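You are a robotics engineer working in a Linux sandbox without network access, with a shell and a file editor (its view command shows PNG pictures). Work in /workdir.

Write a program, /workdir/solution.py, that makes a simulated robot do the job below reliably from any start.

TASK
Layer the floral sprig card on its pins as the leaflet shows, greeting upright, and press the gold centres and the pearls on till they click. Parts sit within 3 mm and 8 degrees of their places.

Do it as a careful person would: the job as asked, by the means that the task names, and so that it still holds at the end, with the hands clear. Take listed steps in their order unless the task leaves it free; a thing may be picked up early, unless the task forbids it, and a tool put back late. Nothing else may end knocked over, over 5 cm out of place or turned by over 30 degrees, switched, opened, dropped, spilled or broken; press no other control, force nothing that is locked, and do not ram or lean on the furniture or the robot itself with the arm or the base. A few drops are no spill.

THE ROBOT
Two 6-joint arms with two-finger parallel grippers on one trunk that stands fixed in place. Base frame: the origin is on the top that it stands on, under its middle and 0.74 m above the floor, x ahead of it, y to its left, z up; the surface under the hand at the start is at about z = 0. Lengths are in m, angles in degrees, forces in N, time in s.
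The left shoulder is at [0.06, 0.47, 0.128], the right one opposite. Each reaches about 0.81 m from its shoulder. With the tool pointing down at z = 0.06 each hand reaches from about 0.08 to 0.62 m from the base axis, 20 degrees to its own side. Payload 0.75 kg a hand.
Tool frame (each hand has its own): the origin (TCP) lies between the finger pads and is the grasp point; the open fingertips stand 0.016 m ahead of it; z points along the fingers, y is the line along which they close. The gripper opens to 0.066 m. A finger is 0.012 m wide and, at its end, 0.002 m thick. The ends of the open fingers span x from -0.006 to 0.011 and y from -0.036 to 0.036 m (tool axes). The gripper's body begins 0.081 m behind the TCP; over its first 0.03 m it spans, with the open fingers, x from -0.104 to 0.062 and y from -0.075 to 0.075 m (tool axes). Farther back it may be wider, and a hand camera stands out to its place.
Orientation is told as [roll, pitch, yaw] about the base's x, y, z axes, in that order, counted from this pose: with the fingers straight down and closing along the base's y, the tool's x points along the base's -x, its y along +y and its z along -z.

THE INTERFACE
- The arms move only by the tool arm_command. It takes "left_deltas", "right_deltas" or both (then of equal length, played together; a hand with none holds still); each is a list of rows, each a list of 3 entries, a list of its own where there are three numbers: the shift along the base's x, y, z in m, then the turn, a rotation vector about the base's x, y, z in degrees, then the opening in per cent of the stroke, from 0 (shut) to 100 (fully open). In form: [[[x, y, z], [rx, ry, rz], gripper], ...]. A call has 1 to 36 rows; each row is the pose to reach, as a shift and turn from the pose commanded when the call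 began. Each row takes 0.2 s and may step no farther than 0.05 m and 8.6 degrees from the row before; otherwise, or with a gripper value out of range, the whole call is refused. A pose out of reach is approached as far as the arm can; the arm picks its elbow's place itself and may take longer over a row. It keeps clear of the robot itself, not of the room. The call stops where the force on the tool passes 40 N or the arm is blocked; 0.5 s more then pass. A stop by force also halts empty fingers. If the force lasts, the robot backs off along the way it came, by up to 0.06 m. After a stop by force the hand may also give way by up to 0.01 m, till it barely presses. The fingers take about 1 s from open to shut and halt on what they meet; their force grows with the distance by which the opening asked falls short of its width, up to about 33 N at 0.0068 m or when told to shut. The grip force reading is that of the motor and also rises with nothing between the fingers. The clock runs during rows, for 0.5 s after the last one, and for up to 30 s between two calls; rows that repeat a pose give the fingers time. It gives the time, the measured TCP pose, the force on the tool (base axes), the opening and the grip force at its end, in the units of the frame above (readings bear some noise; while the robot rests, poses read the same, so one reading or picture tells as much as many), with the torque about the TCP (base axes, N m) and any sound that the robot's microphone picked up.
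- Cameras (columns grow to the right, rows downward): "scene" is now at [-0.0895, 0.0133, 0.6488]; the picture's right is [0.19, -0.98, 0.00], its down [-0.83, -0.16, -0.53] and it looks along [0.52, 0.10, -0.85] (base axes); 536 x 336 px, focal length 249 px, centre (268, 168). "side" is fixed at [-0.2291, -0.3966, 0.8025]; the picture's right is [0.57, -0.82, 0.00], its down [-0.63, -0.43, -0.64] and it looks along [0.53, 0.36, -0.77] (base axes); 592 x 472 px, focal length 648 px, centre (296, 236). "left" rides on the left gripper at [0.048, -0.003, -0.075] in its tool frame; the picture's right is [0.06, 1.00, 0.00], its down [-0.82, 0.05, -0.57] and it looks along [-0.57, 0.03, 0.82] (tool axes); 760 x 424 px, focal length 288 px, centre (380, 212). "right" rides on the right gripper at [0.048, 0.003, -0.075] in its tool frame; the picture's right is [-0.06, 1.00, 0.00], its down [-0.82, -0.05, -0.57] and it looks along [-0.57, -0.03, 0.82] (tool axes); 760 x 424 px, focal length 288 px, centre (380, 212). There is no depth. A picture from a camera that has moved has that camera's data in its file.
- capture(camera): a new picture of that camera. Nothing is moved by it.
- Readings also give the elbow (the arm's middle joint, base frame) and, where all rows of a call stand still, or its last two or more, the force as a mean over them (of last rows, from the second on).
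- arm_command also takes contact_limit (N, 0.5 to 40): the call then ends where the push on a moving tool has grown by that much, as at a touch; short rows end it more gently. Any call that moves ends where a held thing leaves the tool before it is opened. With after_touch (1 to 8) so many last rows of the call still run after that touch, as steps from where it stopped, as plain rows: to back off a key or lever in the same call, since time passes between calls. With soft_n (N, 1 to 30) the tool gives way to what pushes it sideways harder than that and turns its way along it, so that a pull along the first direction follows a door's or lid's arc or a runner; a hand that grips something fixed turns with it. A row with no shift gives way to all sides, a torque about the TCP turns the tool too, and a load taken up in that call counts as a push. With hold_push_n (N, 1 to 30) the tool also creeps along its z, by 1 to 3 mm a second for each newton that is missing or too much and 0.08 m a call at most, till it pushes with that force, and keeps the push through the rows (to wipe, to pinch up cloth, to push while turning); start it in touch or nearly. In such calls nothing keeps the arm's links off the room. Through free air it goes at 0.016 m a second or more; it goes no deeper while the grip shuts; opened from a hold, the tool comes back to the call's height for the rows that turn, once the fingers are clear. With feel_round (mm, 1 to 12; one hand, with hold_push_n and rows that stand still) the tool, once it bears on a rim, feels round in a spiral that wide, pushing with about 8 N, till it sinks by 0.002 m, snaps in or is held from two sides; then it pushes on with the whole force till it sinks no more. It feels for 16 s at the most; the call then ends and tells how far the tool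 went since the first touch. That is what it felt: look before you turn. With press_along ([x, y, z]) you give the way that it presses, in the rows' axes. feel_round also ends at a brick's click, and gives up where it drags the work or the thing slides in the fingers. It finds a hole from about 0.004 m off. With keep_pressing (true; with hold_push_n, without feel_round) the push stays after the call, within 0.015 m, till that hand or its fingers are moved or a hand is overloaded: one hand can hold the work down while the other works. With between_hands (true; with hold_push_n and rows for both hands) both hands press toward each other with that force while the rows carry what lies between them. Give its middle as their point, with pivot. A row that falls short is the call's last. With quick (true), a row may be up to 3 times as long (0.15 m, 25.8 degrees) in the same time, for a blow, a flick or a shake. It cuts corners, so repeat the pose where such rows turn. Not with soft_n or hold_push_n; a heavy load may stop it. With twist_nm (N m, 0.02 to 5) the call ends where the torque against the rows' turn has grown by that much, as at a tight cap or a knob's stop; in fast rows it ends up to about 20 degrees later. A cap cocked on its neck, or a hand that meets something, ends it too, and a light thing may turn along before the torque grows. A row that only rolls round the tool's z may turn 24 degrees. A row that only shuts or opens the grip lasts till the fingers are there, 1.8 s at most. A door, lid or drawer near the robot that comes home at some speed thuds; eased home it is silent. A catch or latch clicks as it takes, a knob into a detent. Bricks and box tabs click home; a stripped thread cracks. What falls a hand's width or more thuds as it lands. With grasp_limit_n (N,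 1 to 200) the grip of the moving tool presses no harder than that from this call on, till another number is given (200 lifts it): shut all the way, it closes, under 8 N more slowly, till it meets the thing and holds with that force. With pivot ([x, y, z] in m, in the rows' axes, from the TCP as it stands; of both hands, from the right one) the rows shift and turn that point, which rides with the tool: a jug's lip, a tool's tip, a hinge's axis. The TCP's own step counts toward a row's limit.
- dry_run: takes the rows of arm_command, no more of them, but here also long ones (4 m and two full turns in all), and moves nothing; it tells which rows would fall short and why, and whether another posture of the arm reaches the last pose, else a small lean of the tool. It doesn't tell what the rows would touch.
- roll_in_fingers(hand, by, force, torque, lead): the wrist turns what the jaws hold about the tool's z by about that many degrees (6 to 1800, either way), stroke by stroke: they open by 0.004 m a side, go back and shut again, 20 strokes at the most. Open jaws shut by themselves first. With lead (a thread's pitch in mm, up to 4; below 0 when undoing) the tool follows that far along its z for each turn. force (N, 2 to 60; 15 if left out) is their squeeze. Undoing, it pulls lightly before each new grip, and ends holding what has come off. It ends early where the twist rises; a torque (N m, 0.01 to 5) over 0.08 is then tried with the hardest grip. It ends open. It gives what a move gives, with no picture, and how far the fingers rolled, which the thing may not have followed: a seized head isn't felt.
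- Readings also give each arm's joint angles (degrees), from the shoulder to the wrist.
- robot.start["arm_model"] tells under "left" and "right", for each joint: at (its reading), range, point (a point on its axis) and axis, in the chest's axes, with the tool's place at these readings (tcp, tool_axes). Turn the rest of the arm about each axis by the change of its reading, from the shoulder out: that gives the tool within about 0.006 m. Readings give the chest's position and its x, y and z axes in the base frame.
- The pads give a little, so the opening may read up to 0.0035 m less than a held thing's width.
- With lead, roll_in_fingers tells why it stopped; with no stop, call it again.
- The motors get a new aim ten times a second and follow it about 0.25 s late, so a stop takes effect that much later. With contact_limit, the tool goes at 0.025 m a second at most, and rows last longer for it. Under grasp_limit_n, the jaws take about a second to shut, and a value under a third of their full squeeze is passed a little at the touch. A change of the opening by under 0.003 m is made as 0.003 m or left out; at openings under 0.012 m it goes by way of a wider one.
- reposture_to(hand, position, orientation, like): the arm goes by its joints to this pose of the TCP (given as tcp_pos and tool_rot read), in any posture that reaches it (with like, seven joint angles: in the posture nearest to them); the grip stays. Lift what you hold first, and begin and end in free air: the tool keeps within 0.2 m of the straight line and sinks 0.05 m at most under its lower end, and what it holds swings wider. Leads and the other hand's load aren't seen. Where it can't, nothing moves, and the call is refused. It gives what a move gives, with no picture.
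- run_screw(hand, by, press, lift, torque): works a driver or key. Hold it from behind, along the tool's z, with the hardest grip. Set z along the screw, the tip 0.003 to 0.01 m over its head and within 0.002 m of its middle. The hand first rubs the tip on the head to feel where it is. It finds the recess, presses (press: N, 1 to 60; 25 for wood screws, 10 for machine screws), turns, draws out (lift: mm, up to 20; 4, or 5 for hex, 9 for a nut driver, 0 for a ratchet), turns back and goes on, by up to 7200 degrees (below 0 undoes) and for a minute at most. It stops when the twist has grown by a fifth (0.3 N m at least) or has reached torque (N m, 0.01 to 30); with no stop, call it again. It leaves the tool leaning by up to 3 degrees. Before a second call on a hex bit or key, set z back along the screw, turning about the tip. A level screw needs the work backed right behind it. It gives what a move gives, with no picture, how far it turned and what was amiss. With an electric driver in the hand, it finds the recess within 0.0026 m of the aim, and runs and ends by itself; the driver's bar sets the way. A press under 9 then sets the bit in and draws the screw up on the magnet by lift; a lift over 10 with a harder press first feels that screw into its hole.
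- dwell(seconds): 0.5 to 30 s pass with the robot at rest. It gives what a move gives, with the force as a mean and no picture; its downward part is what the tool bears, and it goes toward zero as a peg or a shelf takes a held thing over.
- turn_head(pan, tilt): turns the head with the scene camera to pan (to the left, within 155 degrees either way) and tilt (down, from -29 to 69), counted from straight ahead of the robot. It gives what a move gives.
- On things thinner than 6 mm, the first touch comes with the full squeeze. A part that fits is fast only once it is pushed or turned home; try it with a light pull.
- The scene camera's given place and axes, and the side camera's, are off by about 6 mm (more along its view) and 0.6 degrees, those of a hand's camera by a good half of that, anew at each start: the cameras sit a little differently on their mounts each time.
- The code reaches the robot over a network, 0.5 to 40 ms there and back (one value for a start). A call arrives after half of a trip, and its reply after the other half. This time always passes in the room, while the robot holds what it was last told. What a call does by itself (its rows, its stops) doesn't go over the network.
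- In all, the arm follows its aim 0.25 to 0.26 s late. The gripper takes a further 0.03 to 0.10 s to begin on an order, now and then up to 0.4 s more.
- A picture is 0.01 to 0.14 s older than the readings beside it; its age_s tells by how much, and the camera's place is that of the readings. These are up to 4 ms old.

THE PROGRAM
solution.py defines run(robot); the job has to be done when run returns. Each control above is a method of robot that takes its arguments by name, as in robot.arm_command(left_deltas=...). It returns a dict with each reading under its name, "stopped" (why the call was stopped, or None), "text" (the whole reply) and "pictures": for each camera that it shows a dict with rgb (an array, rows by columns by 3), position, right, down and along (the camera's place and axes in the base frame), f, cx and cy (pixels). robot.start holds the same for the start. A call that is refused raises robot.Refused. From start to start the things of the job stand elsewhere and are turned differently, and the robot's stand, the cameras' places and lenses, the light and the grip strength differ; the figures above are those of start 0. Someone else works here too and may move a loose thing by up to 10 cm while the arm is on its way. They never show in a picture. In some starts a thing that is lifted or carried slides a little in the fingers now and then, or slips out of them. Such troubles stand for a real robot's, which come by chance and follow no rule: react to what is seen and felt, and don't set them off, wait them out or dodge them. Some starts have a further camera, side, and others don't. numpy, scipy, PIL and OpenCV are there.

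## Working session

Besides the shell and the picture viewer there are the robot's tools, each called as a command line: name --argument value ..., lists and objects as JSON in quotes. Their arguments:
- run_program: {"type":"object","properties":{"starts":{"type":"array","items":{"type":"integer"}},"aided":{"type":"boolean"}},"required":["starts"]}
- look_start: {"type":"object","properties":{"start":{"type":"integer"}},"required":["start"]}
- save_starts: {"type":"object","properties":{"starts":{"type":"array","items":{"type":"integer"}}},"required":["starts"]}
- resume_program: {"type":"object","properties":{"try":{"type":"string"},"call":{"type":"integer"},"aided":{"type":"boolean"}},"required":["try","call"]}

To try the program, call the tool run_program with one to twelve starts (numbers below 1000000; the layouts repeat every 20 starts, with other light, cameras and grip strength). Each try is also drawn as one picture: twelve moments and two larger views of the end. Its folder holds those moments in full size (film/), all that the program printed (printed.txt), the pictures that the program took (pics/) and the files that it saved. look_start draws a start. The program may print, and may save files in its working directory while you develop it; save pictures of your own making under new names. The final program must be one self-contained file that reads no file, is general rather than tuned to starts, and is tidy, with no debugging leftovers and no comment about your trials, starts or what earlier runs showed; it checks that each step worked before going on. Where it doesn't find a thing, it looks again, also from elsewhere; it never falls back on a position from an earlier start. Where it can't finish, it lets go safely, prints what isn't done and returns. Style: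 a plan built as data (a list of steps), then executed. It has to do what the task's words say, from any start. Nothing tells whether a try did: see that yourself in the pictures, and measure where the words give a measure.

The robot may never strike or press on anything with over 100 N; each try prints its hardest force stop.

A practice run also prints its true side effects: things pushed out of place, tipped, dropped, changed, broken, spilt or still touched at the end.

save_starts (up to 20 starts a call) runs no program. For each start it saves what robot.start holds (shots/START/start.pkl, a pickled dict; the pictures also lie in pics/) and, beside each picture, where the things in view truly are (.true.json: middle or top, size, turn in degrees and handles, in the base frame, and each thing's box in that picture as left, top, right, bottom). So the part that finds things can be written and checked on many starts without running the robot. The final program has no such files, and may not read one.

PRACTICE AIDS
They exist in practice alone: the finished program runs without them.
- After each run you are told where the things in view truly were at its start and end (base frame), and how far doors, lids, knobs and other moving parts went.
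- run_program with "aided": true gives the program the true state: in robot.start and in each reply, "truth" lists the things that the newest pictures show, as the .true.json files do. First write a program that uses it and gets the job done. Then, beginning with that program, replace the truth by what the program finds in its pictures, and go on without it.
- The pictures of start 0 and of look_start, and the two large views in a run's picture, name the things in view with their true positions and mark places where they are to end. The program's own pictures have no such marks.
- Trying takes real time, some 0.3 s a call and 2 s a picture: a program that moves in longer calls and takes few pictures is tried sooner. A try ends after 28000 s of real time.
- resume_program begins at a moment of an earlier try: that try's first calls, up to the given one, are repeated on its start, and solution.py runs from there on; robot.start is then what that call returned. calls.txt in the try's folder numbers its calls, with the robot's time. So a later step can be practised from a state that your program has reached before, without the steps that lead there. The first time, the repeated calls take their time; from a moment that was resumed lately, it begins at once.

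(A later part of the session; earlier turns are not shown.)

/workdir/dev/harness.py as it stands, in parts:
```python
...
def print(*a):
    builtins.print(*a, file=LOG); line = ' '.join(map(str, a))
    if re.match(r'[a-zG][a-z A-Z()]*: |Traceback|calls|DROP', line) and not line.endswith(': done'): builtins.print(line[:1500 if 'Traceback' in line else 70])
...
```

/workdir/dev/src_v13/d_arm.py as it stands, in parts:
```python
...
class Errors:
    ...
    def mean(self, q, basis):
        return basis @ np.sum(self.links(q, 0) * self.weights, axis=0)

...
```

```bash
cd /workdir; for s in 400 401 402 403 404 405 406 407 408 409 411; do echo == $s; grep -E "^(STAGED|REVIEW|staging|review)" runs/065_start$s/log.txt | sed -E "s/\{.*//; s/ call [0-9]+//" | awk '{printf "%s | ", $0} END {print ""}' | sed 's/REVIEW //g; s/False/F/g; s/True/T/g; s/est //g; s/true //g' | cut -c1-1500; done
```

```text
== 400
lep F -0.1 0.0  | lap F 0.6 0.0  | smp F 2.5 2.0  | leo F 0.2 0.0  | lao F 1.6 2.0  | smo F 1.2 1.0  | ley F -0.4 -0.6  | lay F -1.7 -2.0  | smy F -0.3 0.0  | STAGED lep 14.8  | staging:  the fingers missed it, or tipped it | STAGED smo -22.6  | staging:  the fingers missed it, or tipped it | STAGED ley 24.2  | lep T 17.8 18.0  | review of leaves (pink pin): it is not where it was | lep T 18.1 18.0  | lep F -1.6 -2.0  | lap F 0.4 0.0  | smp F 1.9 2.0  | leo F -1.2 -1.0  | lao F -1.4 -2.0  | smo F -5.7 -6.0  | ley F 2.7 2.4  | lay F -0.6 -1.0  | smy F 0.7 1.0  | 
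== 401
lep F 3.7 4.0  | lap F -3.1 -3.0  | smp F -0.1 0.0  | leo F 1.6 1.0  | lao F 1.5 1.0  | smo F 1.1 1.0  | ley F 1.5 1.4  | lay F 0.1 0.0  | smy F 0.3 0.0  | STAGED lap 14.0  | STAGED lao 19.6  | STAGED ley -12.5  | lep F 4.1 4.0  | lap T 14.4 14.0  | lap F -0.8 -1.0  | smp F 3.6 3.0  | leo F 3.3 3.0  | lao T 20.3 20.0  | lao F 0.8 1.0  | smo F -3.0 -3.0  | ley F -5.6 -5.6  | lay T -7.4 -7.0  | lay F -0.3 0.0  | smy F -1.2 -1.0  | 
== 402
lep F 1.6 2.0  | lap F 0.4 0.0  | smp F -0.1 0.0  | leo F 3.8 4.0  | lao F 2.7 3.0  | smo F 0.2 0.0  | ley F 1.3 1.4  | lay F -0.9 -1.0  | smy F 1.4 2.0  | STAGED smp 12.4  | STAGED lao 18.2  | STAGED ley -13.8  | lep T 7.4 7.0  | review of leaves (pink pin): it is not where it was | lep T 7.4 7.0  | review of leaves (pink pin): it is not where it was | lep T 7.2 7.0  | review of leaves (pink pin): it is not where it was | lep T 7.4 7.0  | review of leaves (pink pin): it stays askew | lap T 13.0 13.0  | lap F -0.2 0.0  | smp F -1.3 -1.0  | leo F 5.7 6.0  | lao T 18.6 19.0  | lao F 1.9 2.0  | smo T -6.7 -7.0  | review of small orange (orange pin): the fingers missed it, or tipped it | smo T -21.9 -22.0  | smo F 0.5 1.0  | ley T -18.7 -18.6  | review of leaves (yellow pin): the right arm was stopped: stopped in row 2 (right hand): the held thing left the tool; the commanded pose is now the measured one | ley T -12.1 -12.6  | review of leaves (yellow pin): the right arm was stopped: stopped in row 2 (right hand): the held thing left the tool; the commanded pose is now the measured one | ley F 5.3 5.4  | lay T 6.7 7.0  | lay F 0.9 1.0  | smy F 3.9 4.0  | 
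== 403
lep F 0.5 0.0  | lap F 1.0 1.0  | smp F -0.7 -1.0  | leo F 0.0 0.0  | lao F 0.6 1.0  | smo F -0.4 0.0  | ley F 0.9 0.4  | lay F -1.8 -1.0  | smy F -0.8 -1.0  | STAGED lap -13.4  | STAGED lao 18.2  | STAGED lay -20.6  | lep F 0.6 1.0  | lap T -12.6 -13.0  | lap F -1.0 -1.0  | smp F -2.9 -3.0  | leo F 2.8 3.0  | lao T 19.5 19.0  | lao F -0.1 0.0  | smo F -6.4 -6.0  | ley F 0.9 0.4  | lay T -18.3 -18.0  | lay F -0.9 -1.0  | smy F 1.3 1.0  | 
== 404
lep F 0.1 0.0  | lap F 3.2 3.0  | smp F -0.1 0.0  | leo F -0.0 0.0  | lao F 0.7 0.0  | smo F 0.9 1.0  | ley F 0.3 0.4  | lay F -1.4 -1.0  | smy F 0.1 0.0  | STAGED smp 8.8  | STAGED smo 11.1  | STAGED smy -14.6  | lep F 0.0 0.0  | lap F 3.3 3.0  | smp T 8.2 8.0  | smp F -1.3 -1.0  | leo T 7.8 8.0  | leo T 7.6 8.0  | leo F -3.4 -3.0  | lao F 2.3 2.0  | smo F 3.5 4.0  | ley F -0.1 -0.6  | lay F 0.5 1.0  | smy T -13.7 -14.0  | smy F -0.2 0.0  | 
== 405
lep F 0.1 0.0  | lap F -0.9 -1.0  | smp F -0.2 0.0  | leo F 0.3 0.0  | lao F 2.1 2.0  | smo F 0.1 0.0  | ley F -0.1 -0.6  | lay F -0.7 -1.0  | smy F 0.7 1.0  | STAGED smp -22.5  | staging:  the right arm was stopped: stopped in row 2 (right hand): the held thing left the tool; the commanded pose is now the measured one | STAGED smo 20.0  | staging:  the right arm was stopped: stopped in row 2 (right hand): the held thing left the tool; the commanded pose is now the measured one | STAGED ley -21.1  | lep F 0.2 0.0  | lap F -0.9 -1.0  | smp T -22.5 -22.0  | smp F 1.7 2.0  | leo F -1.6 -2.0  | lao F -1.6 -2.0  | smo F -2.6 -3.0  | ley F -5.1 -5.6  | lay T -8.0 -8.0  | lay F -0.6 0.0  | smy F 1.8 2.0  | 
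== 406
lep F 0.5 0.0  | lap F 4.3 4.0  | smp F -2.2 -2.0  | leo F -0.0 0.0  | lao F -0.8 -1.0  | smo F -0.3 0.0  | ley F 0.1 0.4  | lay F -1.2 -1.0  | smy F 1.3 1.0  | STAGED lep 18.5  | STAGED lao 21.6  | STAGED smy 8.7  | lep T 23.5 23.0  | review of leaves (pink pin): it is not where it was | lep T 23.3 23.0  | review of leaves (pink pin): it is not where it was | lep T 23.4 23.0  | review of leaves (pink pin): it is not where it was | lep T 23.3 23.0  | review of leaves (pink pin): it stays askew | lap T 26.0 26.0  | lap F 0.2 0.0  | smp T -7.9 -8.0  | smp F -2.1 -2.0  | leo F -1.2 -1.0  | lao T 21.8 21.0  | lao F 0.9 1.0  | smo F 2.1 2.0  | ley T 7.8 7.4  | ley F 1.0 1.4  | lay F 5.9 6.0  | smy F 5.3 5.0  | 
== 407
lep F -0.1 0.0  | lap F 2.8 3.0  | smp F 0.3 0.0  | leo F -0.1 0.0  | lao F -0.3 0.0  | smo F 1.1 1.0  | ley F 0.6 0.4  | lay F -0.6 -1.0  | smy F -1.1 -1.0  | STAGED lap 18.5  | STAGED smo 8.4  | STAGED smy 21.2  | lep F 0.4 0.0  | lap T 17.4 17.0  | lap F 0.8 1.0  | smp F -2.3 -3.0  | leo T 6.8 7.0  | review of leaves (orange pin): it is not where it was | leo T 7.1 7.0  | review of leaves (orange pin): it is not where it was | leo T 7.4 7.0  | review of leaves (orange pin): it is not where it was | leo T 7.3 7.0  | review of leaves (orange pin): it stays askew | lao T 9.5 9.0  | lao F 0.7 1.0  | smo F -0.9 -1.0  | ley T 18.4 18.4  | review of leaves (yellow pin): the fingers missed it, or tipped it | ley T 13.3 13.4  | ley T 9.3 9.4  | ley F -4.7 -4.6  | lay F -1.5 -2.0  | smy F -2.4 -2.0  | 
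== 408
lep F -0.6 -1.0  | lap F 1.0 1.0  | smp F -0.4 0.0  | leo F 1.7 2.0  | lao F -0.4 0.0  | smo F 0.2 0.0  | ley F 1.0 1.4  | lay F 0.9 1.0  | smy F -0.2 0.0  | STAGED smp -11.5  | STAGED smo -24.5  | STAGED lay 23.7  | lep F -0.7 -1.0  | lap F 0.4 0.0  | smp T -11.3 -11.0  | smp F -0.1 0.0  | leo T -16.3 -16.0  | leo F -1.7 -2.0  | lao F -6.2 -6.0  | smo T -7.1 -8.0  | smo F 2.3 2.0  | ley F -0.3 -0.6  | lay T 23.3 23.0  | lay F -0.5 0.0  | smy F 0.3 0.0  | 
== 409
lep F -0.6 -1.0  | lap F 0.3 0.0  | smp F 0.2 0.0  | leo F -0.8 -1.0  | lao F -0.2 0.0  | smo F 0.2 0.0  | ley F 0.8 0.4  | lay F -0.4 0.0  | smy F 0.8 1.0  | STAGED smp 19.8  | STAGED smo -18.8  | STAGED smy 20.2  | lep T 16.2 16.0  | review of leaves (pink pin): it is not where it was | lep T 16.3 16.0  | lep F -3.7 -4.0  | lap F 0.3 0.0  | smp F 0.5 0.0  | leo F -3.9 -4.0  | lao F -3.7 -3.0  | smo T -19.3 -19.0  | smo F -3.4 -4.0  | ley F -0.3 -0.6  | lay F -2.3 -2.0  | smy T 17.4 18.0  | smy F -2.8 -3.0  | 
== 411
lep F -0.0 0.0  | lap F 1.0 1.0  | smp F -1.9 -2.0  | leo F -0.4 0.0  | lao F 1.5 1.0  | smo F 0.1 0.0  | ley F -0.1 -0.6  | lay F -1.4 -1.0  | smy F 1.3 1.0  | STAGED lep 24.4  | STAGED smo -20.6  | STAGED smy 15.6  | lep T 27.0 27.0  | review of leaves (pink pin): it is not where it was | lep T 27.3 27.0  | review of leaves (pink pin): it is not where it was | lep T 27.3 27.0  | review of leaves (pink pin): it is not where it was | lep T 27.2 27.0  | review of leaves (pink pin): it stays askew | lap T 28.1 28.0  | lap F -0.8 -1.0  | smp F -3.0 -3.0  | leo F -0.3 0.0  | lao F -0.3 0.0  | smo T -19.7 -20.0  | smo F 1.1 1.0  | ley T 16.3 15.4  | ley F -1.0 -1.6  | lay F -1.3 -1.0  | smy F 0.7 0.0  | 
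```

```bash
cd /workdir; grep -n -B12 -A3 "review of leaves (pink pin): it is not where" runs/065_start411/log.txt | cut -c1-220 | head -60
```

```text
321-  settle True xy [0.  2.3 0.2] z [ 6.   3.6 -0.9] rot [-0.2 -0.5  0. ] F [-9.  3. -5.]
322-  look 119 call 457 r at [47.  9. 63.] innov [ 0.23  0.43 -0.09] hits 762 / 1246
323-STAGED smy 15.6 {'lep': 27.0, 'leo': 0.0, 'ley': 15.4, 'lap': 28.0, 'lao': 0.0, 'lay': 15.0, 'smp': 25.0, 'smo': -20.0, 'smy': 17.0}
324-CHECKPOINT 457 step 20 clock 564.1
325-  look 120 call 459 r at [-51.  -1.  65.] innov [ 0.46 -0.07 -0.11] hits 314 / 553
326-   examine leaves 3 True 34 40 moved [-0.  -0.6 -0.2] to [-42.7   4.4  19. ] [ -2.6   0.9 -45. ]
327-  look 121 call 461 r at [-30.  12.  64.] innov [ 0.   -0.18  0.19] hits 465 / 746
328-   examine leaves 3 True 34 40 moved [ 0.1 -0.   0.2] to [-42.5   4.4  19.2] [ -2.6   1.  -45. ]
329-REVIEW lep True est 27.0 true 27.0 call 461 {'lep': 27.0, 'leo': 0.0, 'ley': 15.4, 'lap': 28.0, 'lao': 0.0, 'lay': 15.0, 'smp': 25.0, 'smo': -20.0, 'smy': 17.0}
330- grasp leaves 3 left at [-42.5   4.4  19.2] yaw -45 lean 0 width 13.9
331-  look 122 call 464 l at [-65.  26.  52.] innov [ 0.01 -0.24 -0.38] hits 424 / 692
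332-  look 123 call 467 l at [-65.  27.  21.] innov [-0.04  0.29 -0.18] hits 250 / 520
333:review of leaves (pink pin): it is not where it was
334-  TROUBLE truth [([-43.0, 4.0, 20.0], -45.0, 0, [0.019, 0.022]), ([2.0, 20.0, 20.0], 262.0, 0, [0.019, 0.022]), ([46.0, 8.0, 20.0], 80.0, 0, [0.019, 0.022])]
335-CHECKPOINT 467 step 20 clock 582.8
336-  settle True xy [0.  0.2 1.1 0.7 0.6 1.6 0.3 0.7] z [23.2 18.3 15.7 12.5  7.6  5.6  2.7 -0.1] rot [-0.7  1.6  0.2] F [ 9.  4. -4.]
337-CHECKPOINT 475 step 20 clock 590.8
338-  look 124 call 478 l at [-47.  14.  68.] innov [ 0.   -0.37  0.  ] hits 536 / 832
339-   examine leaves 3 True 35 40 moved [-0.   0.  -0.2] to [-42.9   4.5  19. ] [ -2.5   0.3 -44.7]
340-  look 125 call 480 l at [-35.  -7.  68.] innov [-0.31  0.26  0.19] hits 615 / 1034
341-   examine leaves 3 True 35 39 moved [ 0.   0.  -0.1] to [-42.7   4.5  18.9] [ -1.6   0.2 -44.7]
342-REVIEW lep True est 27.3 true 27.0 call 480 {'lep': 27.0, 'leo': 0.0, 'ley': 15.4, 'lap': 28.0, 'lao': 0.0, 'lay': 15.0, 'smp': 25.0, 'smo': -20.0, 'smy': 17.0}
343- grasp leaves 3 left at [-42.7   4.5  18.9] yaw -45 lean 0 width 13.9
344-  look 126 call 482 l at [-65.  25.  52.] innov [ 0.03 -0.25  0.13] hits 451 / 606
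345-  look 127 call 485 l at [-66.  28.  21.] innov [ 0.05  0.22 -0.03] hits 242 / 505
346:review of leaves (pink pin): it is not where it was
347-  TROUBLE truth [([-43.0, 4.0, 20.0], -45.0, 0, [0.019, 0.022]), ([2.0, 20.0, 20.0], 262.0, 0, [0.019, 0.022]), ([46.0, 8.0, 20.0], 80.0, 0, [0.019, 0.022])]
348-CHECKPOINT 485 step 20 clock 600.2
349-  settle True xy [0.  1.  1.3 0.8 0.2 1.1 1. ] z [23.7 18.3 14.4 10.7  7.3  2.7 -0.4] rot [-0.9  1.7  0. ] F [12.  6. -3.]
350-CHECKPOINT 492 step 20 clock 607.4
351-  look 128 call 495 l at [-51.  16.  65.] innov [0.03 0.   0.03] hits 502 / 770
352-   examine leaves 3 True 26 33 moved [ 0.  0. -0.] to [-42.8   4.5  18.9] [ -1.3  -0.1 -44.7]
353-  look 129 call 497 l at [-36.  -8.  65.] innov [-0.04 -0.17 -0.25] hits 591 / 1023
354-   examine leaves 3 True 35 40 moved [ 0.  0. -0.] to [-42.7   4.5  18.8] [ -0.4   0.4 -44.7]
355-REVIEW lep True est 27.3 true 27.0 call 497 {'lep': 27.0, 'leo': 0.0, 'ley': 15.4, 'lap': 28.0, 'lao': 0.0, 'lay': 15.0, 'smp': 25.0, 'smo': -20.0, 'smy': 17.0}
356- grasp leaves 3 left at [-42.7   4.5  18.8] yaw -45 lean 0 width 13.9
357-  look 130 call 499 l at [-63.  27.  53.] innov [ 0.13 -0.22 -0.02] hits 435 / 699
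358-  look 131 call 502 l at [-64.  25.  23.] innov [-0.11 -0.31  0.15] hits 258 / 535
359:review of leaves (pink pin): it is not where it was
360-  TROUBLE truth [([-43.0, 4.0, 20.0], -45.0, 0, [0.019, 0.022]), ([2.0, 20.0, 20.0], 262.0, 0, [0.019, 0.022]), ([46.0, 8.0, 20.0], 80.0, 0, [0.019, 0.022])]
361-CHECKPOINT 502 step 20 clock 616.7
362-  settle True xy [0.  0.4 0.1 0.3 0.6] z [20.7 15.3 10.   6.6  2.2] rot [-0.6  1.4 -0. ] F [10.  5. -5.]
```

```bash
cd /workdir; for d in runs/06[0-5]_*; do [ -f $d/printed.txt ] && { t=$(grep -vE ": done$|^calls|^after|^staging|^review|^DROP|^ |^Traceback|^$" $d/printed.txt | cut -c1-70 | uniq | tr '\n' '|'); echo "${d#runs/} $t" | cut -c1-330; }; done
```

```text
060_start72 
061_start300 large orange (orange pin): the right arm was stopped: stopped in row 1|
061_start301 
061_start302 large pink (pink pin): it is not in the fingers|small orange (orange pin): it sits askew|pearl (right pin): it is not where it was|
061_start303 
061_start304 panel: it missed its pin|centre (orange pin): it is not where it was|
061_start305 
061_start306 pearl (left pin): it is not where it was|
061_start307 large yellow (yellow pin): the right arm was stopped: stopped in row 1|pearl (right pin): it is not where it was|pearl (right pin): the right arm was stopped: stopped in row 6 (right |pearl (right pin): it is not where it was|
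061_start308 centre (yellow pin): it is not where it was|
061_start309 pearl (left pin): it is not where it was|
061_start310 
061_start313 
062_start307 
063_start311 centre (pink pin): it is not where it was|
063_start312 
063_start314 
063_start315 pearl (left pin): it is not where it was|
063_start316 small yellow (yellow pin): the right arm was stopped: stopped in row 2|
063_start317 pearl (left pin): something is in the way|pearl (right pin): it is not where it was|
063_start318 pearl (left pin): it is not where it was|
063_start319 centre (yellow pin): it is not where it was|
063_start320 
063_start321 pearl (right pin): it is not where it was|
063_start322 
063_start323 
064_start300 
065_start400 
065_start401 
065_start402 
065_start403 large orange (orange pin): it missed its pins|
065_start404 
065_start405 
065_start406 leaves (orange pin): it sits askew|large pink (pink pin): it missed its pins|
065_start407 
065_start408 
065_start409 large orange (orange pin): it is not on its pins|large orange (orange pin): it has to be taken anew|
065_start410 large pink (pink pin): it is not on its pins|large pink (pink pin): it would not come up|large pink (pink pin): the right arm cannot reach [-40.   5.  69.]|large pink (pink pin): the right arm cannot reach [-26.  -4.  59.]|large pink (pink pin): the right arm cannot reach [-22. -18.  55.]|large pink (pink pin): the 
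065_start411 
```

```bash
cd /workdir; for s in 409 406 403; do echo == $s; grep -n -B16 -A22 -m1 -E "^large (orange|pink) .*: it (is not on|missed)" runs/065_start$s/log.txt | cut -c1-230; done
```

```text
== 409
167-  look 66 call 272 r at [ 4. 25. 46.] innov [0.62 0.53 0.04] hits 463 / 542 grip [-1.15  1.29  4.69] is [ 2.65 23.3  41.08] [-0.4  0.3 18.3] 70 89
168-  settle True xy [2.6 0.8] z [-1.1 -0.7] rot [ 1.3  0.1 -0.1] F [ 5. -1. -1.]
169-  look 67 call 274 r at [ 3. 22. 45.] innov [-0.14 -0.16  0.03] hits 461 / 530 grip [-1.26  1.3   4.9 ] is [ 1.46 20.57 40.55] [-0.9  1.5 18.1] 73 89
170-  settle True xy [0.7 0.4 0.7 0.3] z [-0.6 -0.3  0.1  0.6] rot [ 1.3 -0.6  0.1] F [-7.  1.  1.]
171-  look 68 call 278 r at [ 2. 23. 44.] innov [-0.18  0.06  0.06] hits 467 / 532 grip [-1.38  1.31  5.03] is [ 1.03 21.33 39.33] [-0.7  2.1 18. ] 74 89
172-  settle True xy [0.2] z [-0.] rot [ 1.4 -1.3  0. ] F [-7.  1.  1.]
173-  look 69 call 280 r at [ 4. 22. 38.] innov [ 0.06  0.01 -0.12] hits 455 / 545 grip [-1.79  1.39  5.58] is [ 2.75 20.7  32.63] [-2.3  1.7 18.2] 68 88
174-  look 70 call 282 r at [ 5. 22. 37.] innov [-0.03  0.12  0.04] hits 476 / 554 grip [-2.14  1.35  4.26] is [ 2.72 20.76 32.6 ] [-0.4  5.  17.9] 76 90
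175-  look 71 call 284 r at [ 6. 22. 34.] innov [-0.09  0.02  0.21] hits 478 / 554 grip [-2.73  1.25  1.05] is [ 2.85 20.76 32.35] [ 2.2 12.  17.9] 71 91
176-  settle True xy [0.  0.4] z [6.  1.7] rot [-0.  -0.3 -0. ] F [-8.  2. -5.]
177-   examine large orange False 0 0 moved [0. 0. 0.] to [ 2.  21.  21.9] [ 0.  0. 18.]
178-  look 72 call 289 r at [ 7. 24. 62.] innov [ 0.15 -0.2   0.1 ] hits 636 / 781
179-   examine large orange False 0 0 moved [0. 0. 0.] to [ 2.  21.  21.9] [ 0.  0. 18.]
180-   examine large orange False 0 0 moved [0. 0. 0.] to [ 2.  21.  21.9] [ 0.  0. 18.]
181-  look 73 call 291 r at [-15.  25.  82.] innov [0.05 0.17 0.31] hits 595 / 670
182-   examine large orange False 0 0 moved [0. 0. 0.] to [ 2.  21.  21.9] [ 0.  0. 18.]
183:large orange (orange pin): it is not on its pins
184-  TROUBLE truth [([9.0, 21.0, 32.0], 52.0, 72, [0.006, 0.058])]
185-CHECKPOINT 291 step 6 clock 374.8
186-CHECKPOINT 291 step 6 clock 374.8
187-  look 74 call 294 r at [37. 11. 91.] innov [-0.2  -0.2  -0.16] hits 881 / 1019
188-  look 75 call 296 r at [-25.  30.  87.] innov [ 0.15 -0.09  0.18] hits 592 / 660
189-   locate large orange [ 2. 21.] False truth [([9.0, 21.0, 32.0], 52.0, 72, [0.006, 0.058])] cpu 12
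190-  look 76 call 298 r at [255. -46.  90.] innov [0.06 0.02 0.28] hits 833 / 1238
191-  look 77 call 300 r at [190. -31.  88.] innov [-0.3  -0.28  0.17] hits 949 / 1272
192-   locate large orange [218. -39.] False truth [([9.0, 21.0, 32.0], 52.0, 72, [0.006, 0.058])] cpu 12
193-  look 78 call 302 r at [  3.  20. 129.] innov [-0.37  0.08  0.14] hits 750 / 895
194-  look 79 call 304 r at [42. 39. 88.] innov [-0.06  0.18  0.25] hits 863 / 1048
195-  look 80 call 306 r at [-4. -9. 88.] innov [ 0.1   0.03 -0.37] hits 683 / 763
196-   locate large orange [17. 14.] True [ 3.4 21.  30.9] up [ 0.92 -0.17  0.34] yaw 20 (1, 3) truth [([9.0, 21.0, 32.0], 52.0, 72, [0.006, 0.058])] cpu 12
197- grasp large orange left at [ 3.4 21.  30.9] yaw 174 lean 60 width 37.8
198-  look 81 call 310 l at [ 6. 25. 65.] innov [-1.18  1.   -0.65] hits 767 / 916
199-   examine large orange True 52 85 moved [ 0. -0.  0.] to [ 3.2 21.1 31.4] [54.3 54.1 47.9]
200-  look 82 call 313 l at [ 5. 22. 35.] innov [-0.23 -0.03  0.03] hits 525 / 730
201-  settle True xy [1.2 0.5] z [-5.1  0.7] rot [-0.1 -0.2  0.4] F [-1. -0.  3.]
202-   call 315 ['stopped in row 4 (left hand): the held thing left the tool; the commanded pose is now the measured one']
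203-  squeezed (12, 32.76805474312102) opening 33.1 pinch 0.5
204-  settle True xy [0.  1.1 0.3] z [8.1 5.  1.5] rot [-0.1  0.5 -0.1] F [14.  2. -3.]
205-  look 83 call 320 l at [ 7. 20. 57.] innov [ 0.31  0.19 -0.06] hits 568 / 762 grip [ 2.45 -1.1  -0.69] is [ 4.25 19.51 58.33] [53.4 52.9 46.9] 42 72
== 406
159-  settle False xy [0.6 0.4] z [-6.1  1.3] rot [ 0.3  0.2 -0.3] F [ 2. -2.  1.]
160-  settle True xy [0.4 0.7] z [ 1.3 -0.5] rot [ 0.   0.2 -0.1] F [-5.  5. -5.]
161-   call 259 ['stopped in row 3 (right hand): the held thing left the tool; the commanded pose is now the measured one']
162-  squeezed (12, 38.495289073197924) opening 38.2 pinch 1.4
163-  settle True xy [0.  1.7 1.8 0.9] z [8.  7.5 4.9 1.7] rot [-0.1 -0.4  0. ] F [-5.  6. -4.]
164-  look 63 call 265 r at [218.  47.  50.] innov [ 0.28  0.02 -0.01] hits 430 / 487 grip [-0.54  1.03  4.71] is [217.61  45.85  45.08] [ 2.5  1.  -0.9] 119 126
165-  look 64 call 268 r at [-42.   6.  46.] innov [ 0.26 -0.29 -0.09] hits 402 / 452 grip [-0.67  1.03  5.03] is [-42.54   5.02  40.85] [ 0.1 -0.   0.3] 106 127
166-  settle True xy [1.3 1.1 1.1 1.  0.7] z [-0.8 -0.6  0.2 -0.6 -0.5] rot [-0.2  0.4 -0.2] F [ 6. -1.  0.]
167-  look 65 call 273 r at [-43.   7.  46.] innov [ 0.12 -0.2   0.03] hits 406 / 448 grip [-0.84  1.03  5.22] is [-43.55   5.83  40.32] [0.6 0.8 0.3] 113 127
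168-  settle False xy [0.6 1.  0.5 0.8 0.9 0.9 0.8] z [-0.3 -0.3 -0.4 -0.4 -1.  -1.9  4.3] rot [ 0.1  0.4 -0.2] F [15. -5. -1.]
169-  look 66 call 280 r at [-42.   6.  41.] innov [-0.15 -0.02 -0.23] hits 387 / 445 grip [-0.95  1.02  5.38] is [-43.4    5.    35.28] [0.2 0.4 0.2] 100 127
170-  settle False xy [0.3 0.1 1.3 1.5 1.2 0.3 0.9] z [ 2.7  1.5 -1.7  2.6 -0.9 -2.  -0.1] rot [-0.4 -0.2 -0.2] F [ 1. -0.  3.]
171-  look 67 call 287 r at [-43.   7.  44.] innov [ 0.05 -0.02  0.27] hits 403 / 449 grip [-0.99  1.02  5.46] is [-43.96   5.99  38.3 ] [0.5 0.7 0.2] 112 127
172-  settle True xy [0.8 1.1 0.4 0.8 0.3] z [-0.   0.  -0.4  0.1  0.6] rot [-0.2 -0.2 -0.3] F [-3.  0. -1.]
173-  look 68 call 293 r at [-40.   5.  38.] innov [0.08 0.1  0.13] hits 401 / 449 grip [-1.47  1.04  4.73] is [-42.01   4.6   32.86] [0.2 3.2 0.6] 114 128
174-  look 69 call 295 r at [-40.   5.  36.] innov [-0.15 -0.01  0.05] hits 402 / 447 grip [-1.99  1.1   2.72] is [-41.97   4.56  32.88] [1.3 8.5 0.2] 114 126
175:large pink (pink pin): it missed its pins
176-  TROUBLE truth [([-40.0, 3.0, 39.0], 0.0, 8, [0.031, 0.047])]
177-CHECKPOINT 295 step 5 clock 394.0
178-  look 70 call 296 r at [-40.   5.  36.] innov [ 0.02  0.02 -0.  ] hits 403 / 447 grip [-1.99  1.13  2.65] is [-41.96   4.54  32.94] [1.1 8.7 0.2] 116 125
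179-  settle True xy [0.  0.4 2.1 0.7] z [ 8.3  6.8  3.7 -0.8] rot [ 0.1 -0.1 -0. ] F [-15.   5.  -3.]
180-CHECKPOINT 299 step 5 clock 397.0
181-  look 71 call 302 r at [-42.   4.  48.] innov [ 0.54 -0.09  0.32] hits 448 / 533 grip [-2.29  1.17  2.63] is [-43.07   5.29  45.39] [  0.1   1.1 -72.5] 121 127
182-  settle True xy [0.7 1.3 0.2] z [-5.4  1.4 -0.4] rot [-0.7  0.3  0.6] F [-10.   3.  -4.]
183-  look 72 call 305 r at [-43.   4.  43.] innov [-0.03 -0.01  0.03] hits 445 / 530 grip [-2.35  1.2   2.62] is [-43.82   5.56  40.42] [  0.1   1.8 -72.6] 119 127
184-  settle True xy [0.2] z [-0.4] rot [-1.5  0.1  0.6] F [-10.   3.  -4.]
185-  look 73 call 307 r at [-40.   3.  36.] innov [-0.02 -0.12  0.27] hits 421 / 488 grip [-2.43  1.28  2.42] is [-41.57   4.63  32.93] [  0.5   2.4 -72.3] 115 126
186-  look 74 call 309 r at [-41.   3.  34.] innov [-0.14  0.06 -0.14] hits 414 / 478 grip [-2.67  1.31  1.57] is [-42.23   4.96  31.86] [  1.1   4.1 -72.2] 111 124
187-  look 75 call 311 r at [-40.   2.  29.] innov [-0.57  0.01  0.27] hits 386 / 461 grip [-3.5   1.56 -0.59] is [-41.99   5.48  28.93] [  5.4   7.4 -69. ] 104 120
188-  settle True xy [0.  0.3 1.1] z [6.  3.4 0.1] rot [ 0.  -0.2 -0. ] F [-18.   8.  -3.]
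189-   examine large pink True 120 125 moved [-0.2  0.3 -1.3] to [-43.2   5.3  20.6] [ -1.    0.6 -67.8]
190-  look 76 call 317 r at [-37.   1.  60.] innov [-0.2  -0.08 -0.  ] hits 645 / 832
191-PLACED large pink [-0.2  0.3 -1.3] 4.2 truth [([-42.0, 3.0, 26.0], -68.0, 0, [0.021, 0.031])]
192-CHECKPOINT 317 step 6 clock 414.3
193- grasp large orange right at [215.8 -40.8  21. ] yaw -18 lean 0 width 37.8
194-  look 77 call 319 r at [215. -41.  59.] innov [ 0.46 -0.08 -0.13] hits 831 / 1124
195-   examine large orange True 81 85 moved [0. 0. 0.] to [215.9 -40.8  21. ] [-0.  0. -0.]
196-  look 78 call 322 r at [216. -40.  31.] innov [-0.15  0.2  -0.09] hits 562 / 817
197-  settle True xy [0.2 0.1] z [-6.6 -0.7] rot [0.2 0.2 0.3] F [-3.  0.  4.]
== 403
145-PLACED large pink [-0.4  0.4 -1.5] 1.3 truth [([-41.0, 5.0, 26.0], 1.0, 0, [0.022, 0.031])]
146-CHECKPOINT 219 step 6 clock 300.9
147- grasp large orange right at [215.7 -41.2  21. ] yaw -18 lean 0 width 37.8
148-  look 58 call 221 r at [214. -40.  60.] innov [-0.29  0.11 -0.04] hits 900 / 1174
149-   examine large orange True 81 85 moved [-0.  0. -0.] to [215.6 -41.1  21. ] [-0.  0. -0.]
150-  look 59 call 224 r at [215. -40.  31.] innov [-0.13 -0.04  0.04] hits 624 / 866
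151-  settle True xy [0.7 0.7] z [-6.3  0.7] rot [0.4 0.6 0.2] F [-1.  0.  1.]
152-   call 227 ['stopped in row 3 (right hand): the held thing left the tool; the commanded pose is now the measured one']
153-  squeezed (12, 32.76805474312101) opening 32.4 pinch 1.1
154-  settle True xy [0.  1.6 0.7 0.9] z [ 8.   6.1  2.7 -0.6] rot [-0.3 -1.  -0.1] F [-7.  4. -3.]
155-  look 60 call 233 r at [217. -42.  52.] innov [-0.17 -0.02 -0.04] hits 722 / 943 grip [-2.86  0.39  5.42] is [213.86 -41.    46.95] [ 6.3  7.3 -2.5] 86 94
156-  look 61 call 236 r at [ 4. 23. 48.] innov [ 0.18 -0.26  0.08] hits 502 / 565 grip [-2.85  0.39  5.4 ] is [ 1.83 21.81 42.33] [ 0.1 -0.6 17.8] 86 96
157-  settle True xy [0.8 1.1 0.1] z [-2.3  2.8  0.1] rot [0.1 1.2 0.3] F [-14.   6.  -4.]
158-  look 62 call 239 r at [ 4. 23. 46.] innov [ 0.29  0.29 -0.03] hits 498 / 557 grip [-2.78  0.39  5.4 ] is [ 1.57 21.67 39.9 ] [ 0.  -1.1 17.7] 86 96
159-  settle True xy [0.5 1.3 0.2] z [ 0.  -0.  -1.1] rot [0.1 1.6 0.3] F [ 6. -4. -4.]
160-  look 63 call 243 r at [ 5. 21. 37.] innov [-0.19 -0.37 -0.06] hits 501 / 550 grip [-2.56  0.47  3.42] is [ 2.77 20.47 33.37] [ 1.1  2.7 19.5] 80 94
161:large orange (orange pin): it missed its pins
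162-  TROUBLE truth [([5.0, 21.0, 40.0], 20.0, 3, [0.033, 0.046])]
163-CHECKPOINT 243 step 6 clock 331.0
164-  look 64 call 244 r at [ 5. 21. 37.] innov [ 0.04 -0.02 -0.23] hits 499 / 545 grip [-2.79  0.58  3.44] is [ 2.6  20.32 33.1 ] [ 0.1  3.5 19.4] 81 92
165-  settle True xy [0.  1.4 1. ] z [ 7.1  2.7 -1.2] rot [-0.1 -0.5 -0. ] F [-1.  1. -4.]
166-CHECKPOINT 246 step 6 clock 333.1
167-  look 65 call 249 r at [ 3. 19. 47.] innov [-0.23  0.29  0.04] hits 609 / 657 grip [-2.82  0.63  3.33] is [ 1.03 21.08 43.67] [ -0.6   0.8 -53.8] 83 90
168-  settle True xy [0.4 1.  0.3] z [-3.7  1.1  0.9] rot [ 0.  -0.1 -0.2] F [ 4. -2. -0.]
169-  look 66 call 252 r at [ 3. 20. 43.] innov [ 0.24  0.13 -0.16] hits 594 / 638 grip [-2.84  0.65  3.28] is [ 1.13 21.64 38.99] [ -0.5   1.  -53.6] 82 91
170-  settle True xy [0.3] z [-0.] rot [-0.2 -0.6 -0.4] F [ 4. -2. -0.]
171-  look 67 call 254 r at [ 3. 20. 37.] innov [-0.03 -0.17  0.15] hits 561 / 614 grip [-3.12  0.63  3.41] is [ 1.85 21.4  32.64] [  0.3   1.7 -53.6] 74 90
172-  look 68 call 256 r at [ 4. 19. 33.] innov [0.05 0.14 0.03] hits 540 / 597 grip [-3.61  0.62  2.56] is [ 2.24 21.51 29.61] [  1.8   4.1 -54. ] 77 92
173-  settle True xy [0.  0.2 1. ] z [6.  3.6 0.3] rot [-0.2 -0.6  0. ] F [-13.   6.  -3.]
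174-   examine large orange True 80 85 moved [-0.1 -0.2 -0.9] to [ 1.9 20.8 21. ] [  0.5  -0.3 -53.5]
175-  look 69 call 262 r at [ 3. 20. 66.] innov [-0.14  0.07 -0.2 ] hits 917 / 1040
176-PLACED large orange [-0.1 -0.2 -0.9] 0.5 truth [([3.0, 20.0, 26.0], -53.0, 0, [0.021, 0.031])]
177-CHECKPOINT 262 step 7 clock 349.5
178- grasp large yellow right at [216.  134.9  21. ] yaw -54 lean 0 width 33.2
179-  look 70 call 264 r at [214. 134.  61.] innov [-0.12 -0.06  0.36] hits 193 / 216
180-   examine large yellow True 61 65 moved [-0.1  0.  -0. ] to [215.8 135.   21. ] [ 0.  0. -0.]
181-  look 71 call 267 r at [215. 136.  30.] innov [-0.02 -0.18 -0.34] hits 121 / 139
182-  settle True xy [1.3 0.3] z [-5.9  0.6] rot [0.4 0.2 0. ] F [ 3. -3.  2.]
183-  squeezed (7, -32.894548953777395) opening 30.8 pinch 4.8
```

```bash
cd /workdir; cat > dev/ent.py <<'E'
import re, glob, sys, numpy as np
PINS = {'pink': (-43, 5), 'orange': (2, 21), 'yellow': (46, 8)}
P = np.array(list(PINS.values()))
def entries(pattern):
    for f in sorted(glob.glob(pattern + '/log.txt')):
        name, seq, prev = None, [], None
        for l in open(f):
            m = re.match(r' grasp (.*) (left|right) at', l)
            if m: name = m.group(1)
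            m = re.match(r'  look \d+ call (\d+) (.) at .* grip \[(.*?)\] is \[(.*?)\] \[(.*?)\]', l)
            if m and name:
                g, p, r = (np.array(m.group(k).split(), float) for k in (3, 4, 5))
                d = p[:2] - P; d = d[np.argmin(np.hypot(*d.T))]
                if np.hypot(*d) < 6 and p[2] < 35 and not (prev or '').startswith('CHECK'): seq.append((d, p[2], g, r, int(m.group(1)), m.group(2)))
            elif seq and (l.startswith('PLACED') or re.match(r'[a-z ]+( \(.*\))?: ', l)):
                yield f.split('/')[1], name, seq, 'ok' if l.startswith('PLACED') else l.split(': ')[1].strip(); seq = []
            prev = l
if __name__ == '__main__':
    rows = [e for e in entries(sys.argv[1]) if re.match(sys.argv[2], e[1])]
    print(len(rows), sum(r[3] != 'ok' for r in rows))
    for run, name, seq, out in sorted(rows, key=lambda e: np.hypot(*e[2][0][0])):
        print(run[:3], run[9:], name[:7], seq[0][5], ' '.join(f'({d[0]:.1f},{d[1]:.1f},{z:.1f}|{g[2]-seq[0][2][2]:.1f})' for d, z, g, *_ in seq), out[:22] if out != 'ok' else '')
E
python3 dev/ent.py 'runs/06[15]_*' 'large (pink|orange)'
```

```text
50 4
061 309 large o r (0.0,0.0,32.6|0.0) (-0.2,-0.0,29.3|-0.1) 
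065 407 large o r (0.0,-0.1,32.6|0.0) (-0.1,0.0,28.9|-0.3) 
061 304 large o r (0.0,-0.1,32.5|0.0) (-0.3,-0.1,28.8|-0.5) 
061 308 large o r (-0.1,-0.0,31.9|0.0) (-0.5,-0.0,30.1|-0.2) 
061 300 large p r (-0.0,0.1,29.5|0.0) 
061 300 large o r (0.1,-0.0,32.0|0.0) (-0.1,-0.2,29.8|-0.1) 
061 310 large o r (0.1,-0.1,32.1|0.0) (-0.7,0.1,28.7|-0.8) 
061 307 large o r (-0.0,0.1,32.3|0.0) (0.1,0.1,29.1|-0.1) 
065 409 large o r (0.1,0.1,31.9|0.0) (-0.2,0.6,30.9|-0.4) (0.0,0.3,27.7|-1.8) 
065 408 large p r (-0.1,0.1,31.9|0.0) (-0.5,0.3,28.8|-1.2) 
061 305 large p r (0.0,0.2,32.0|0.0) (-0.3,0.2,30.6|-0.0) (-0.7,0.9,28.7|-0.7) 
061 306 large p r (0.2,0.1,29.8|0.0) 
065 401 large o r (0.1,-0.2,29.8|0.0) 
065 408 large o r (-0.1,0.1,31.6|0.0) (-0.5,0.2,29.8|-0.1) 
061 303 large p r (0.1,-0.2,31.7|0.0) (-0.3,0.2,29.1|-0.8) 
061 313 large o r (-0.2,0.0,32.7|0.0) (-0.1,-0.1,29.1|-0.7) 
061 303 large o r (-0.1,-0.2,32.5|0.0) (-0.7,0.1,29.7|-0.2) 
061 301 large p r (0.2,-0.1,31.9|0.0) (0.1,0.0,30.5|0.1) (-0.0,0.2,29.1|0.1) 
065 403 large p r (-0.1,0.2,30.6|0.0) (-0.3,0.3,29.2|-0.7) 
065 411 large o r (-0.1,0.3,30.3|0.0) (-0.4,0.2,29.2|0.0) 
065 402 large o r (0.1,-0.3,33.7|0.0) (0.8,0.1,31.1|-1.1) (1.3,0.5,29.0|-1.3) 
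061 302 large o r (-0.1,-0.3,32.5|0.0) (-0.5,-0.2,28.4|-0.4) 
061 307 large p r (-0.3,0.1,31.9|0.0) (-0.9,0.3,30.4|0.0) (-1.1,0.3,28.3|-0.0) 
065 407 large p r (-0.3,0.2,31.9|0.0) (-1.2,0.6,29.5|-0.8) 
065 402 large p r (0.2,0.3,28.9|0.0) 
061 306 large o r (-0.2,-0.2,32.0|0.0) (-0.3,-0.2,31.5|-0.4) (-0.5,-0.1,27.4|-1.6) 
061 308 large p r (-0.3,0.2,29.2|0.0) 
065 409 large p r (0.3,-0.2,33.4|0.0) (0.1,0.3,31.3|-0.5) (0.6,0.3,29.1|-3.3) 
065 405 large o r (0.3,-0.2,31.8|0.0) (0.6,-0.1,29.8|-0.3) 
065 400 large p r (0.1,-0.4,32.9|0.0) (-0.1,-0.1,31.2|-0.4) (-0.4,0.1,27.9|-1.2) 
065 401 large p r (0.1,-0.4,31.9|0.0) (-0.2,-0.8,29.9|-0.2) 
065 411 large p r (0.2,0.4,30.4|0.0) (-0.5,0.6,29.2|0.1) 
065 403 large o r (-0.1,0.4,32.6|0.0) (0.2,0.5,29.6|-0.9) 
061 313 large p r (0.4,-0.2,32.2|0.0) (-0.4,0.2,27.7|-0.7) 
065 400 large o r (-0.1,-0.5,33.3|0.0) (0.1,-0.2,32.6|-0.3) (-0.2,0.1,30.2|-1.2) 
061 309 large p r (0.5,-0.2,33.2|0.0) (-0.1,0.2,30.7|-1.1) (-0.5,0.2,29.1|-1.3) 
065 404 large p r (-0.5,0.0,32.0|0.0) (-1.3,0.5,31.5|-0.3) (-1.4,0.7,29.1|-1.2) 
065 406 large o r (0.5,-0.3,30.0|0.0) 
061 304 large p r (-0.6,-0.2,32.0|0.0) (-1.3,0.2,29.9|0.5) 
061 305 large o r (0.5,-0.3,32.0|0.0) (1.0,0.6,28.1|1.8) 
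061 310 large p r (0.6,-0.1,33.0|0.0) (0.3,-0.2,30.4|-0.0) (0.2,-0.0,28.3|-0.3) 
061 301 large o r (-0.6,0.1,32.0|0.0) (-0.5,0.0,27.3|-0.4) 
065 404 large o r (-0.6,0.5,33.7|0.0) (-0.1,0.7,29.9|-0.5) 
065 409 large o r (0.8,-0.3,32.6|0.0) (0.7,-0.2,32.6|-1.3) (0.9,-0.2,32.4|-4.5) it is not on its pins
065 403 large o r (0.8,-0.5,33.4|0.0) it missed its pins
061 302 large p r (0.6,-0.8,33.1|0.0) (0.2,-0.7,33.0|-0.5) (-0.2,0.2,31.4|-4.1) 
065 406 large p r (1.0,-0.4,32.9|0.0) (1.0,-0.4,32.9|-2.0) it missed its pins
065 405 large p r (-1.2,-0.2,33.2|0.0) (-0.6,0.2,30.6|-0.1) (-0.1,-0.0,26.9|-0.1) 
065 406 large p r (1.4,-0.4,32.9|0.0) (0.8,-0.0,31.9|-0.8) (1.0,0.5,28.9|-3.0) 
065 410 large p r (1.5,-0.8,32.9|0.0) (1.7,-1.0,32.5|-0.3) (2.2,-0.6,31.4|-2.0) it is not on its pins
```

```bash
cd /workdir; cat > /tmp/e8.py <<'E'
import sys; sys.path.insert(0,'/workdir/dev')
from ent import *
rows=list(entries('runs/0[456]*_*'))
import collections
for kind in ('stem','leaves','large (pink|orange)','large yellow','small pink','small orange','small yellow','centre'):
    R=[r for r in rows if re.match(kind,r[1])]
    ok=[r for r in R if r[3]=='ok']; z=np.array([r[2][-1][1] for r in ok]); d=np.array([r[2][0][0] for r in R])
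    print(kind,len(R),'ok',len(ok),'final z pct',np.percentile(z,[0,50,90,97,100]).round(1),'first off mean',d.mean(0).round(2),'sd',d.std(0).round(2),'r pct',np.percentile(np.hypot(*d.T),[50,90,97,100]).round(1))
    for run,name,seq,out in R:
        if out!='ok' or seq[-1][1]>31: print('   ',run[:3], run[9:], name[:7], seq[0][5], ' '.join(f'({d[0]:.1f},{d[1]:.1f},{z:.1f}|{g[2]-seq[0][2][2]:.1f})' for d, z, g, *_ in seq[:5]), out[:22]) if kind!='centre' or out!='ok' else 0
E
python3 /tmp/e8.py | cut -c1-190
```

```text
stem 45 ok 43 final z pct [26.7 29.  29.7 30.6 30.7] first off mean [-0.39 -0.22] sd [0.41 0.19] r pct [0.6 0.8 1.  1.3]
    052 63 stem l (-0.6,-0.4,33.2|0.0) it missed its pins
    055 76 stem l (1.3,-0.1,32.6|0.0) the left arm drifts of
leaves 128 ok 127 final z pct [26.2 29.8 30.7 31.2 32. ] first off mean [ 0.34 -0.27] sd [0.34 0.25] r pct [0.6 0.8 0.9 1.3]
    052 58 leaves  r (0.8,-0.4,31.2|0.0) ok
    052 59 leaves  r (0.7,-0.3,31.1|0.0) ok
    055 73 leaves  r (0.5,-0.5,31.6|0.0) (0.5,-0.5,31.5|-0.3) (0.5,-0.3,31.2|-2.8) ok
    055 73 leaves  r (0.8,-0.1,33.5|0.0) (0.5,-0.1,31.9|-2.4) ok
    056 76 leaves  r (0.5,-0.3,31.1|0.0) ok
    065 406 leaves  r (0.5,-0.2,33.6|0.0) (0.7,-0.4,30.1|-0.1) it sits askew
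    065 407 leaves  r (0.6,-0.1,31.9|0.0) (0.7,-0.1,31.3|0.0) ok
large (pink|orange) 83 ok 78 final z pct [26.  29.2 30.1 30.2 31.4] first off mean [ 0.11 -0.09] sd [0.43 0.26] r pct [0.3 0.8 1.1 1.7]
    055 75 large p r (0.3,0.0,33.3|0.0) (-0.3,0.5,30.9|-0.3) (-0.8,0.6,30.0|-1.4) it sits askew
    061 302 large p r (0.6,-0.8,33.1|0.0) (0.2,-0.7,33.0|-0.5) (-0.2,0.2,31.4|-4.1) ok
    065 403 large o r (0.8,-0.5,33.4|0.0) it missed its pins
    065 406 large p r (1.0,-0.4,32.9|0.0) (1.0,-0.4,32.9|-2.0) it missed its pins
    065 409 large o r (0.8,-0.3,32.6|0.0) (0.7,-0.2,32.6|-1.3) (0.9,-0.2,32.4|-4.5) it is not on its pins
    065 410 large p r (1.5,-0.8,32.9|0.0) (1.7,-1.0,32.5|-0.3) (2.2,-0.6,31.4|-2.0) it is not on its pins
large yellow 42 ok 41 final z pct [26.7 29.2 30.  30.4 31.1] first off mean [ 0.19 -0.15] sd [0.28 0.22] r pct [0.3 0.5 1.  1.4]
    055 75 large y r (1.2,-0.7,34.2|0.0) (1.3,-0.7,34.1|-0.3) (1.3,-0.3,33.8|-1.7) it missed its pins
    065 406 large y r (0.4,-0.3,32.4|0.0) (-0.2,0.1,31.1|-1.8) ok
small pink 40 ok 40 final z pct [26.8 29.5 30.4 30.7 30.8] first off mean [ 0.14 -0.14] sd [0.4  0.27] r pct [0.4 0.8 1.1 1.2]
small orange 45 ok 42 final z pct [27.4 30.  30.7 31.2 31.5] first off mean [ 0.12 -0.07] sd [0.45 0.33] r pct [0.4 0.9 1.  1.2]
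    052 69 small o r (-0.1,0.2,33.0|0.0) (0.1,0.0,31.5|0.1) ok
    055 72 small o l (-1.2,0.0,34.7|0.0) it missed its pins
    055 74 small o r (0.2,0.1,31.9|0.0) (0.0,0.2,31.4|0.1) ok
    059 72 small o r (0.9,-0.4,31.8|0.0) (1.2,-0.6,30.9|-0.5) the right arm was stop
    061 302 small o r (-0.3,-0.8,33.4|0.0) (0.6,-1.3,30.4|0.2) it sits askew
small yellow 43 ok 43 final z pct [27.8 30.2 30.7 31.5 31.8] first off mean [ 0.32 -0.18] sd [0.28 0.31] r pct [0.4 0.7 1.  1.9]
    058 74 small y r (0.4,-0.2,32.9|0.0) (0.0,0.1,31.1|0.2) ok
    061 301 small y r (0.3,-0.1,32.5|0.0) (-0.0,0.0,31.4|0.2) ok
    065 400 small y r (-0.1,0.7,32.7|0.0) (-0.1,0.6,31.6|0.1) ok
    065 404 small y r (0.2,-0.2,31.8|0.0) ok
centre 92 ok 89 final z pct [29.5 31.4 32.2 32.2 32.3] first off mean [ 0.01 -0.15] sd [0.7  0.26] r pct [0.4 0.6 1.2 5.7]
    055 72 centre  l (5.7,0.1,34.7|0.0) it missed its pins
    055 72 centre  r (-0.4,0.9,34.6|0.0) (-0.1,0.9,33.7|0.1) (0.1,1.0,33.5|0.2) (0.3,0.7,32.6|0.1) it missed its pins
    055 72 centre  r (-0.3,-1.7,33.9|0.0) (-0.1,-1.8,33.2|-0.3) (-0.1,-1.8,33.4|-0.7) (-0.1,-1.8,33.6|-1.2) (-0.1,-1.2,33.3|-1.8) it missed its pins
```

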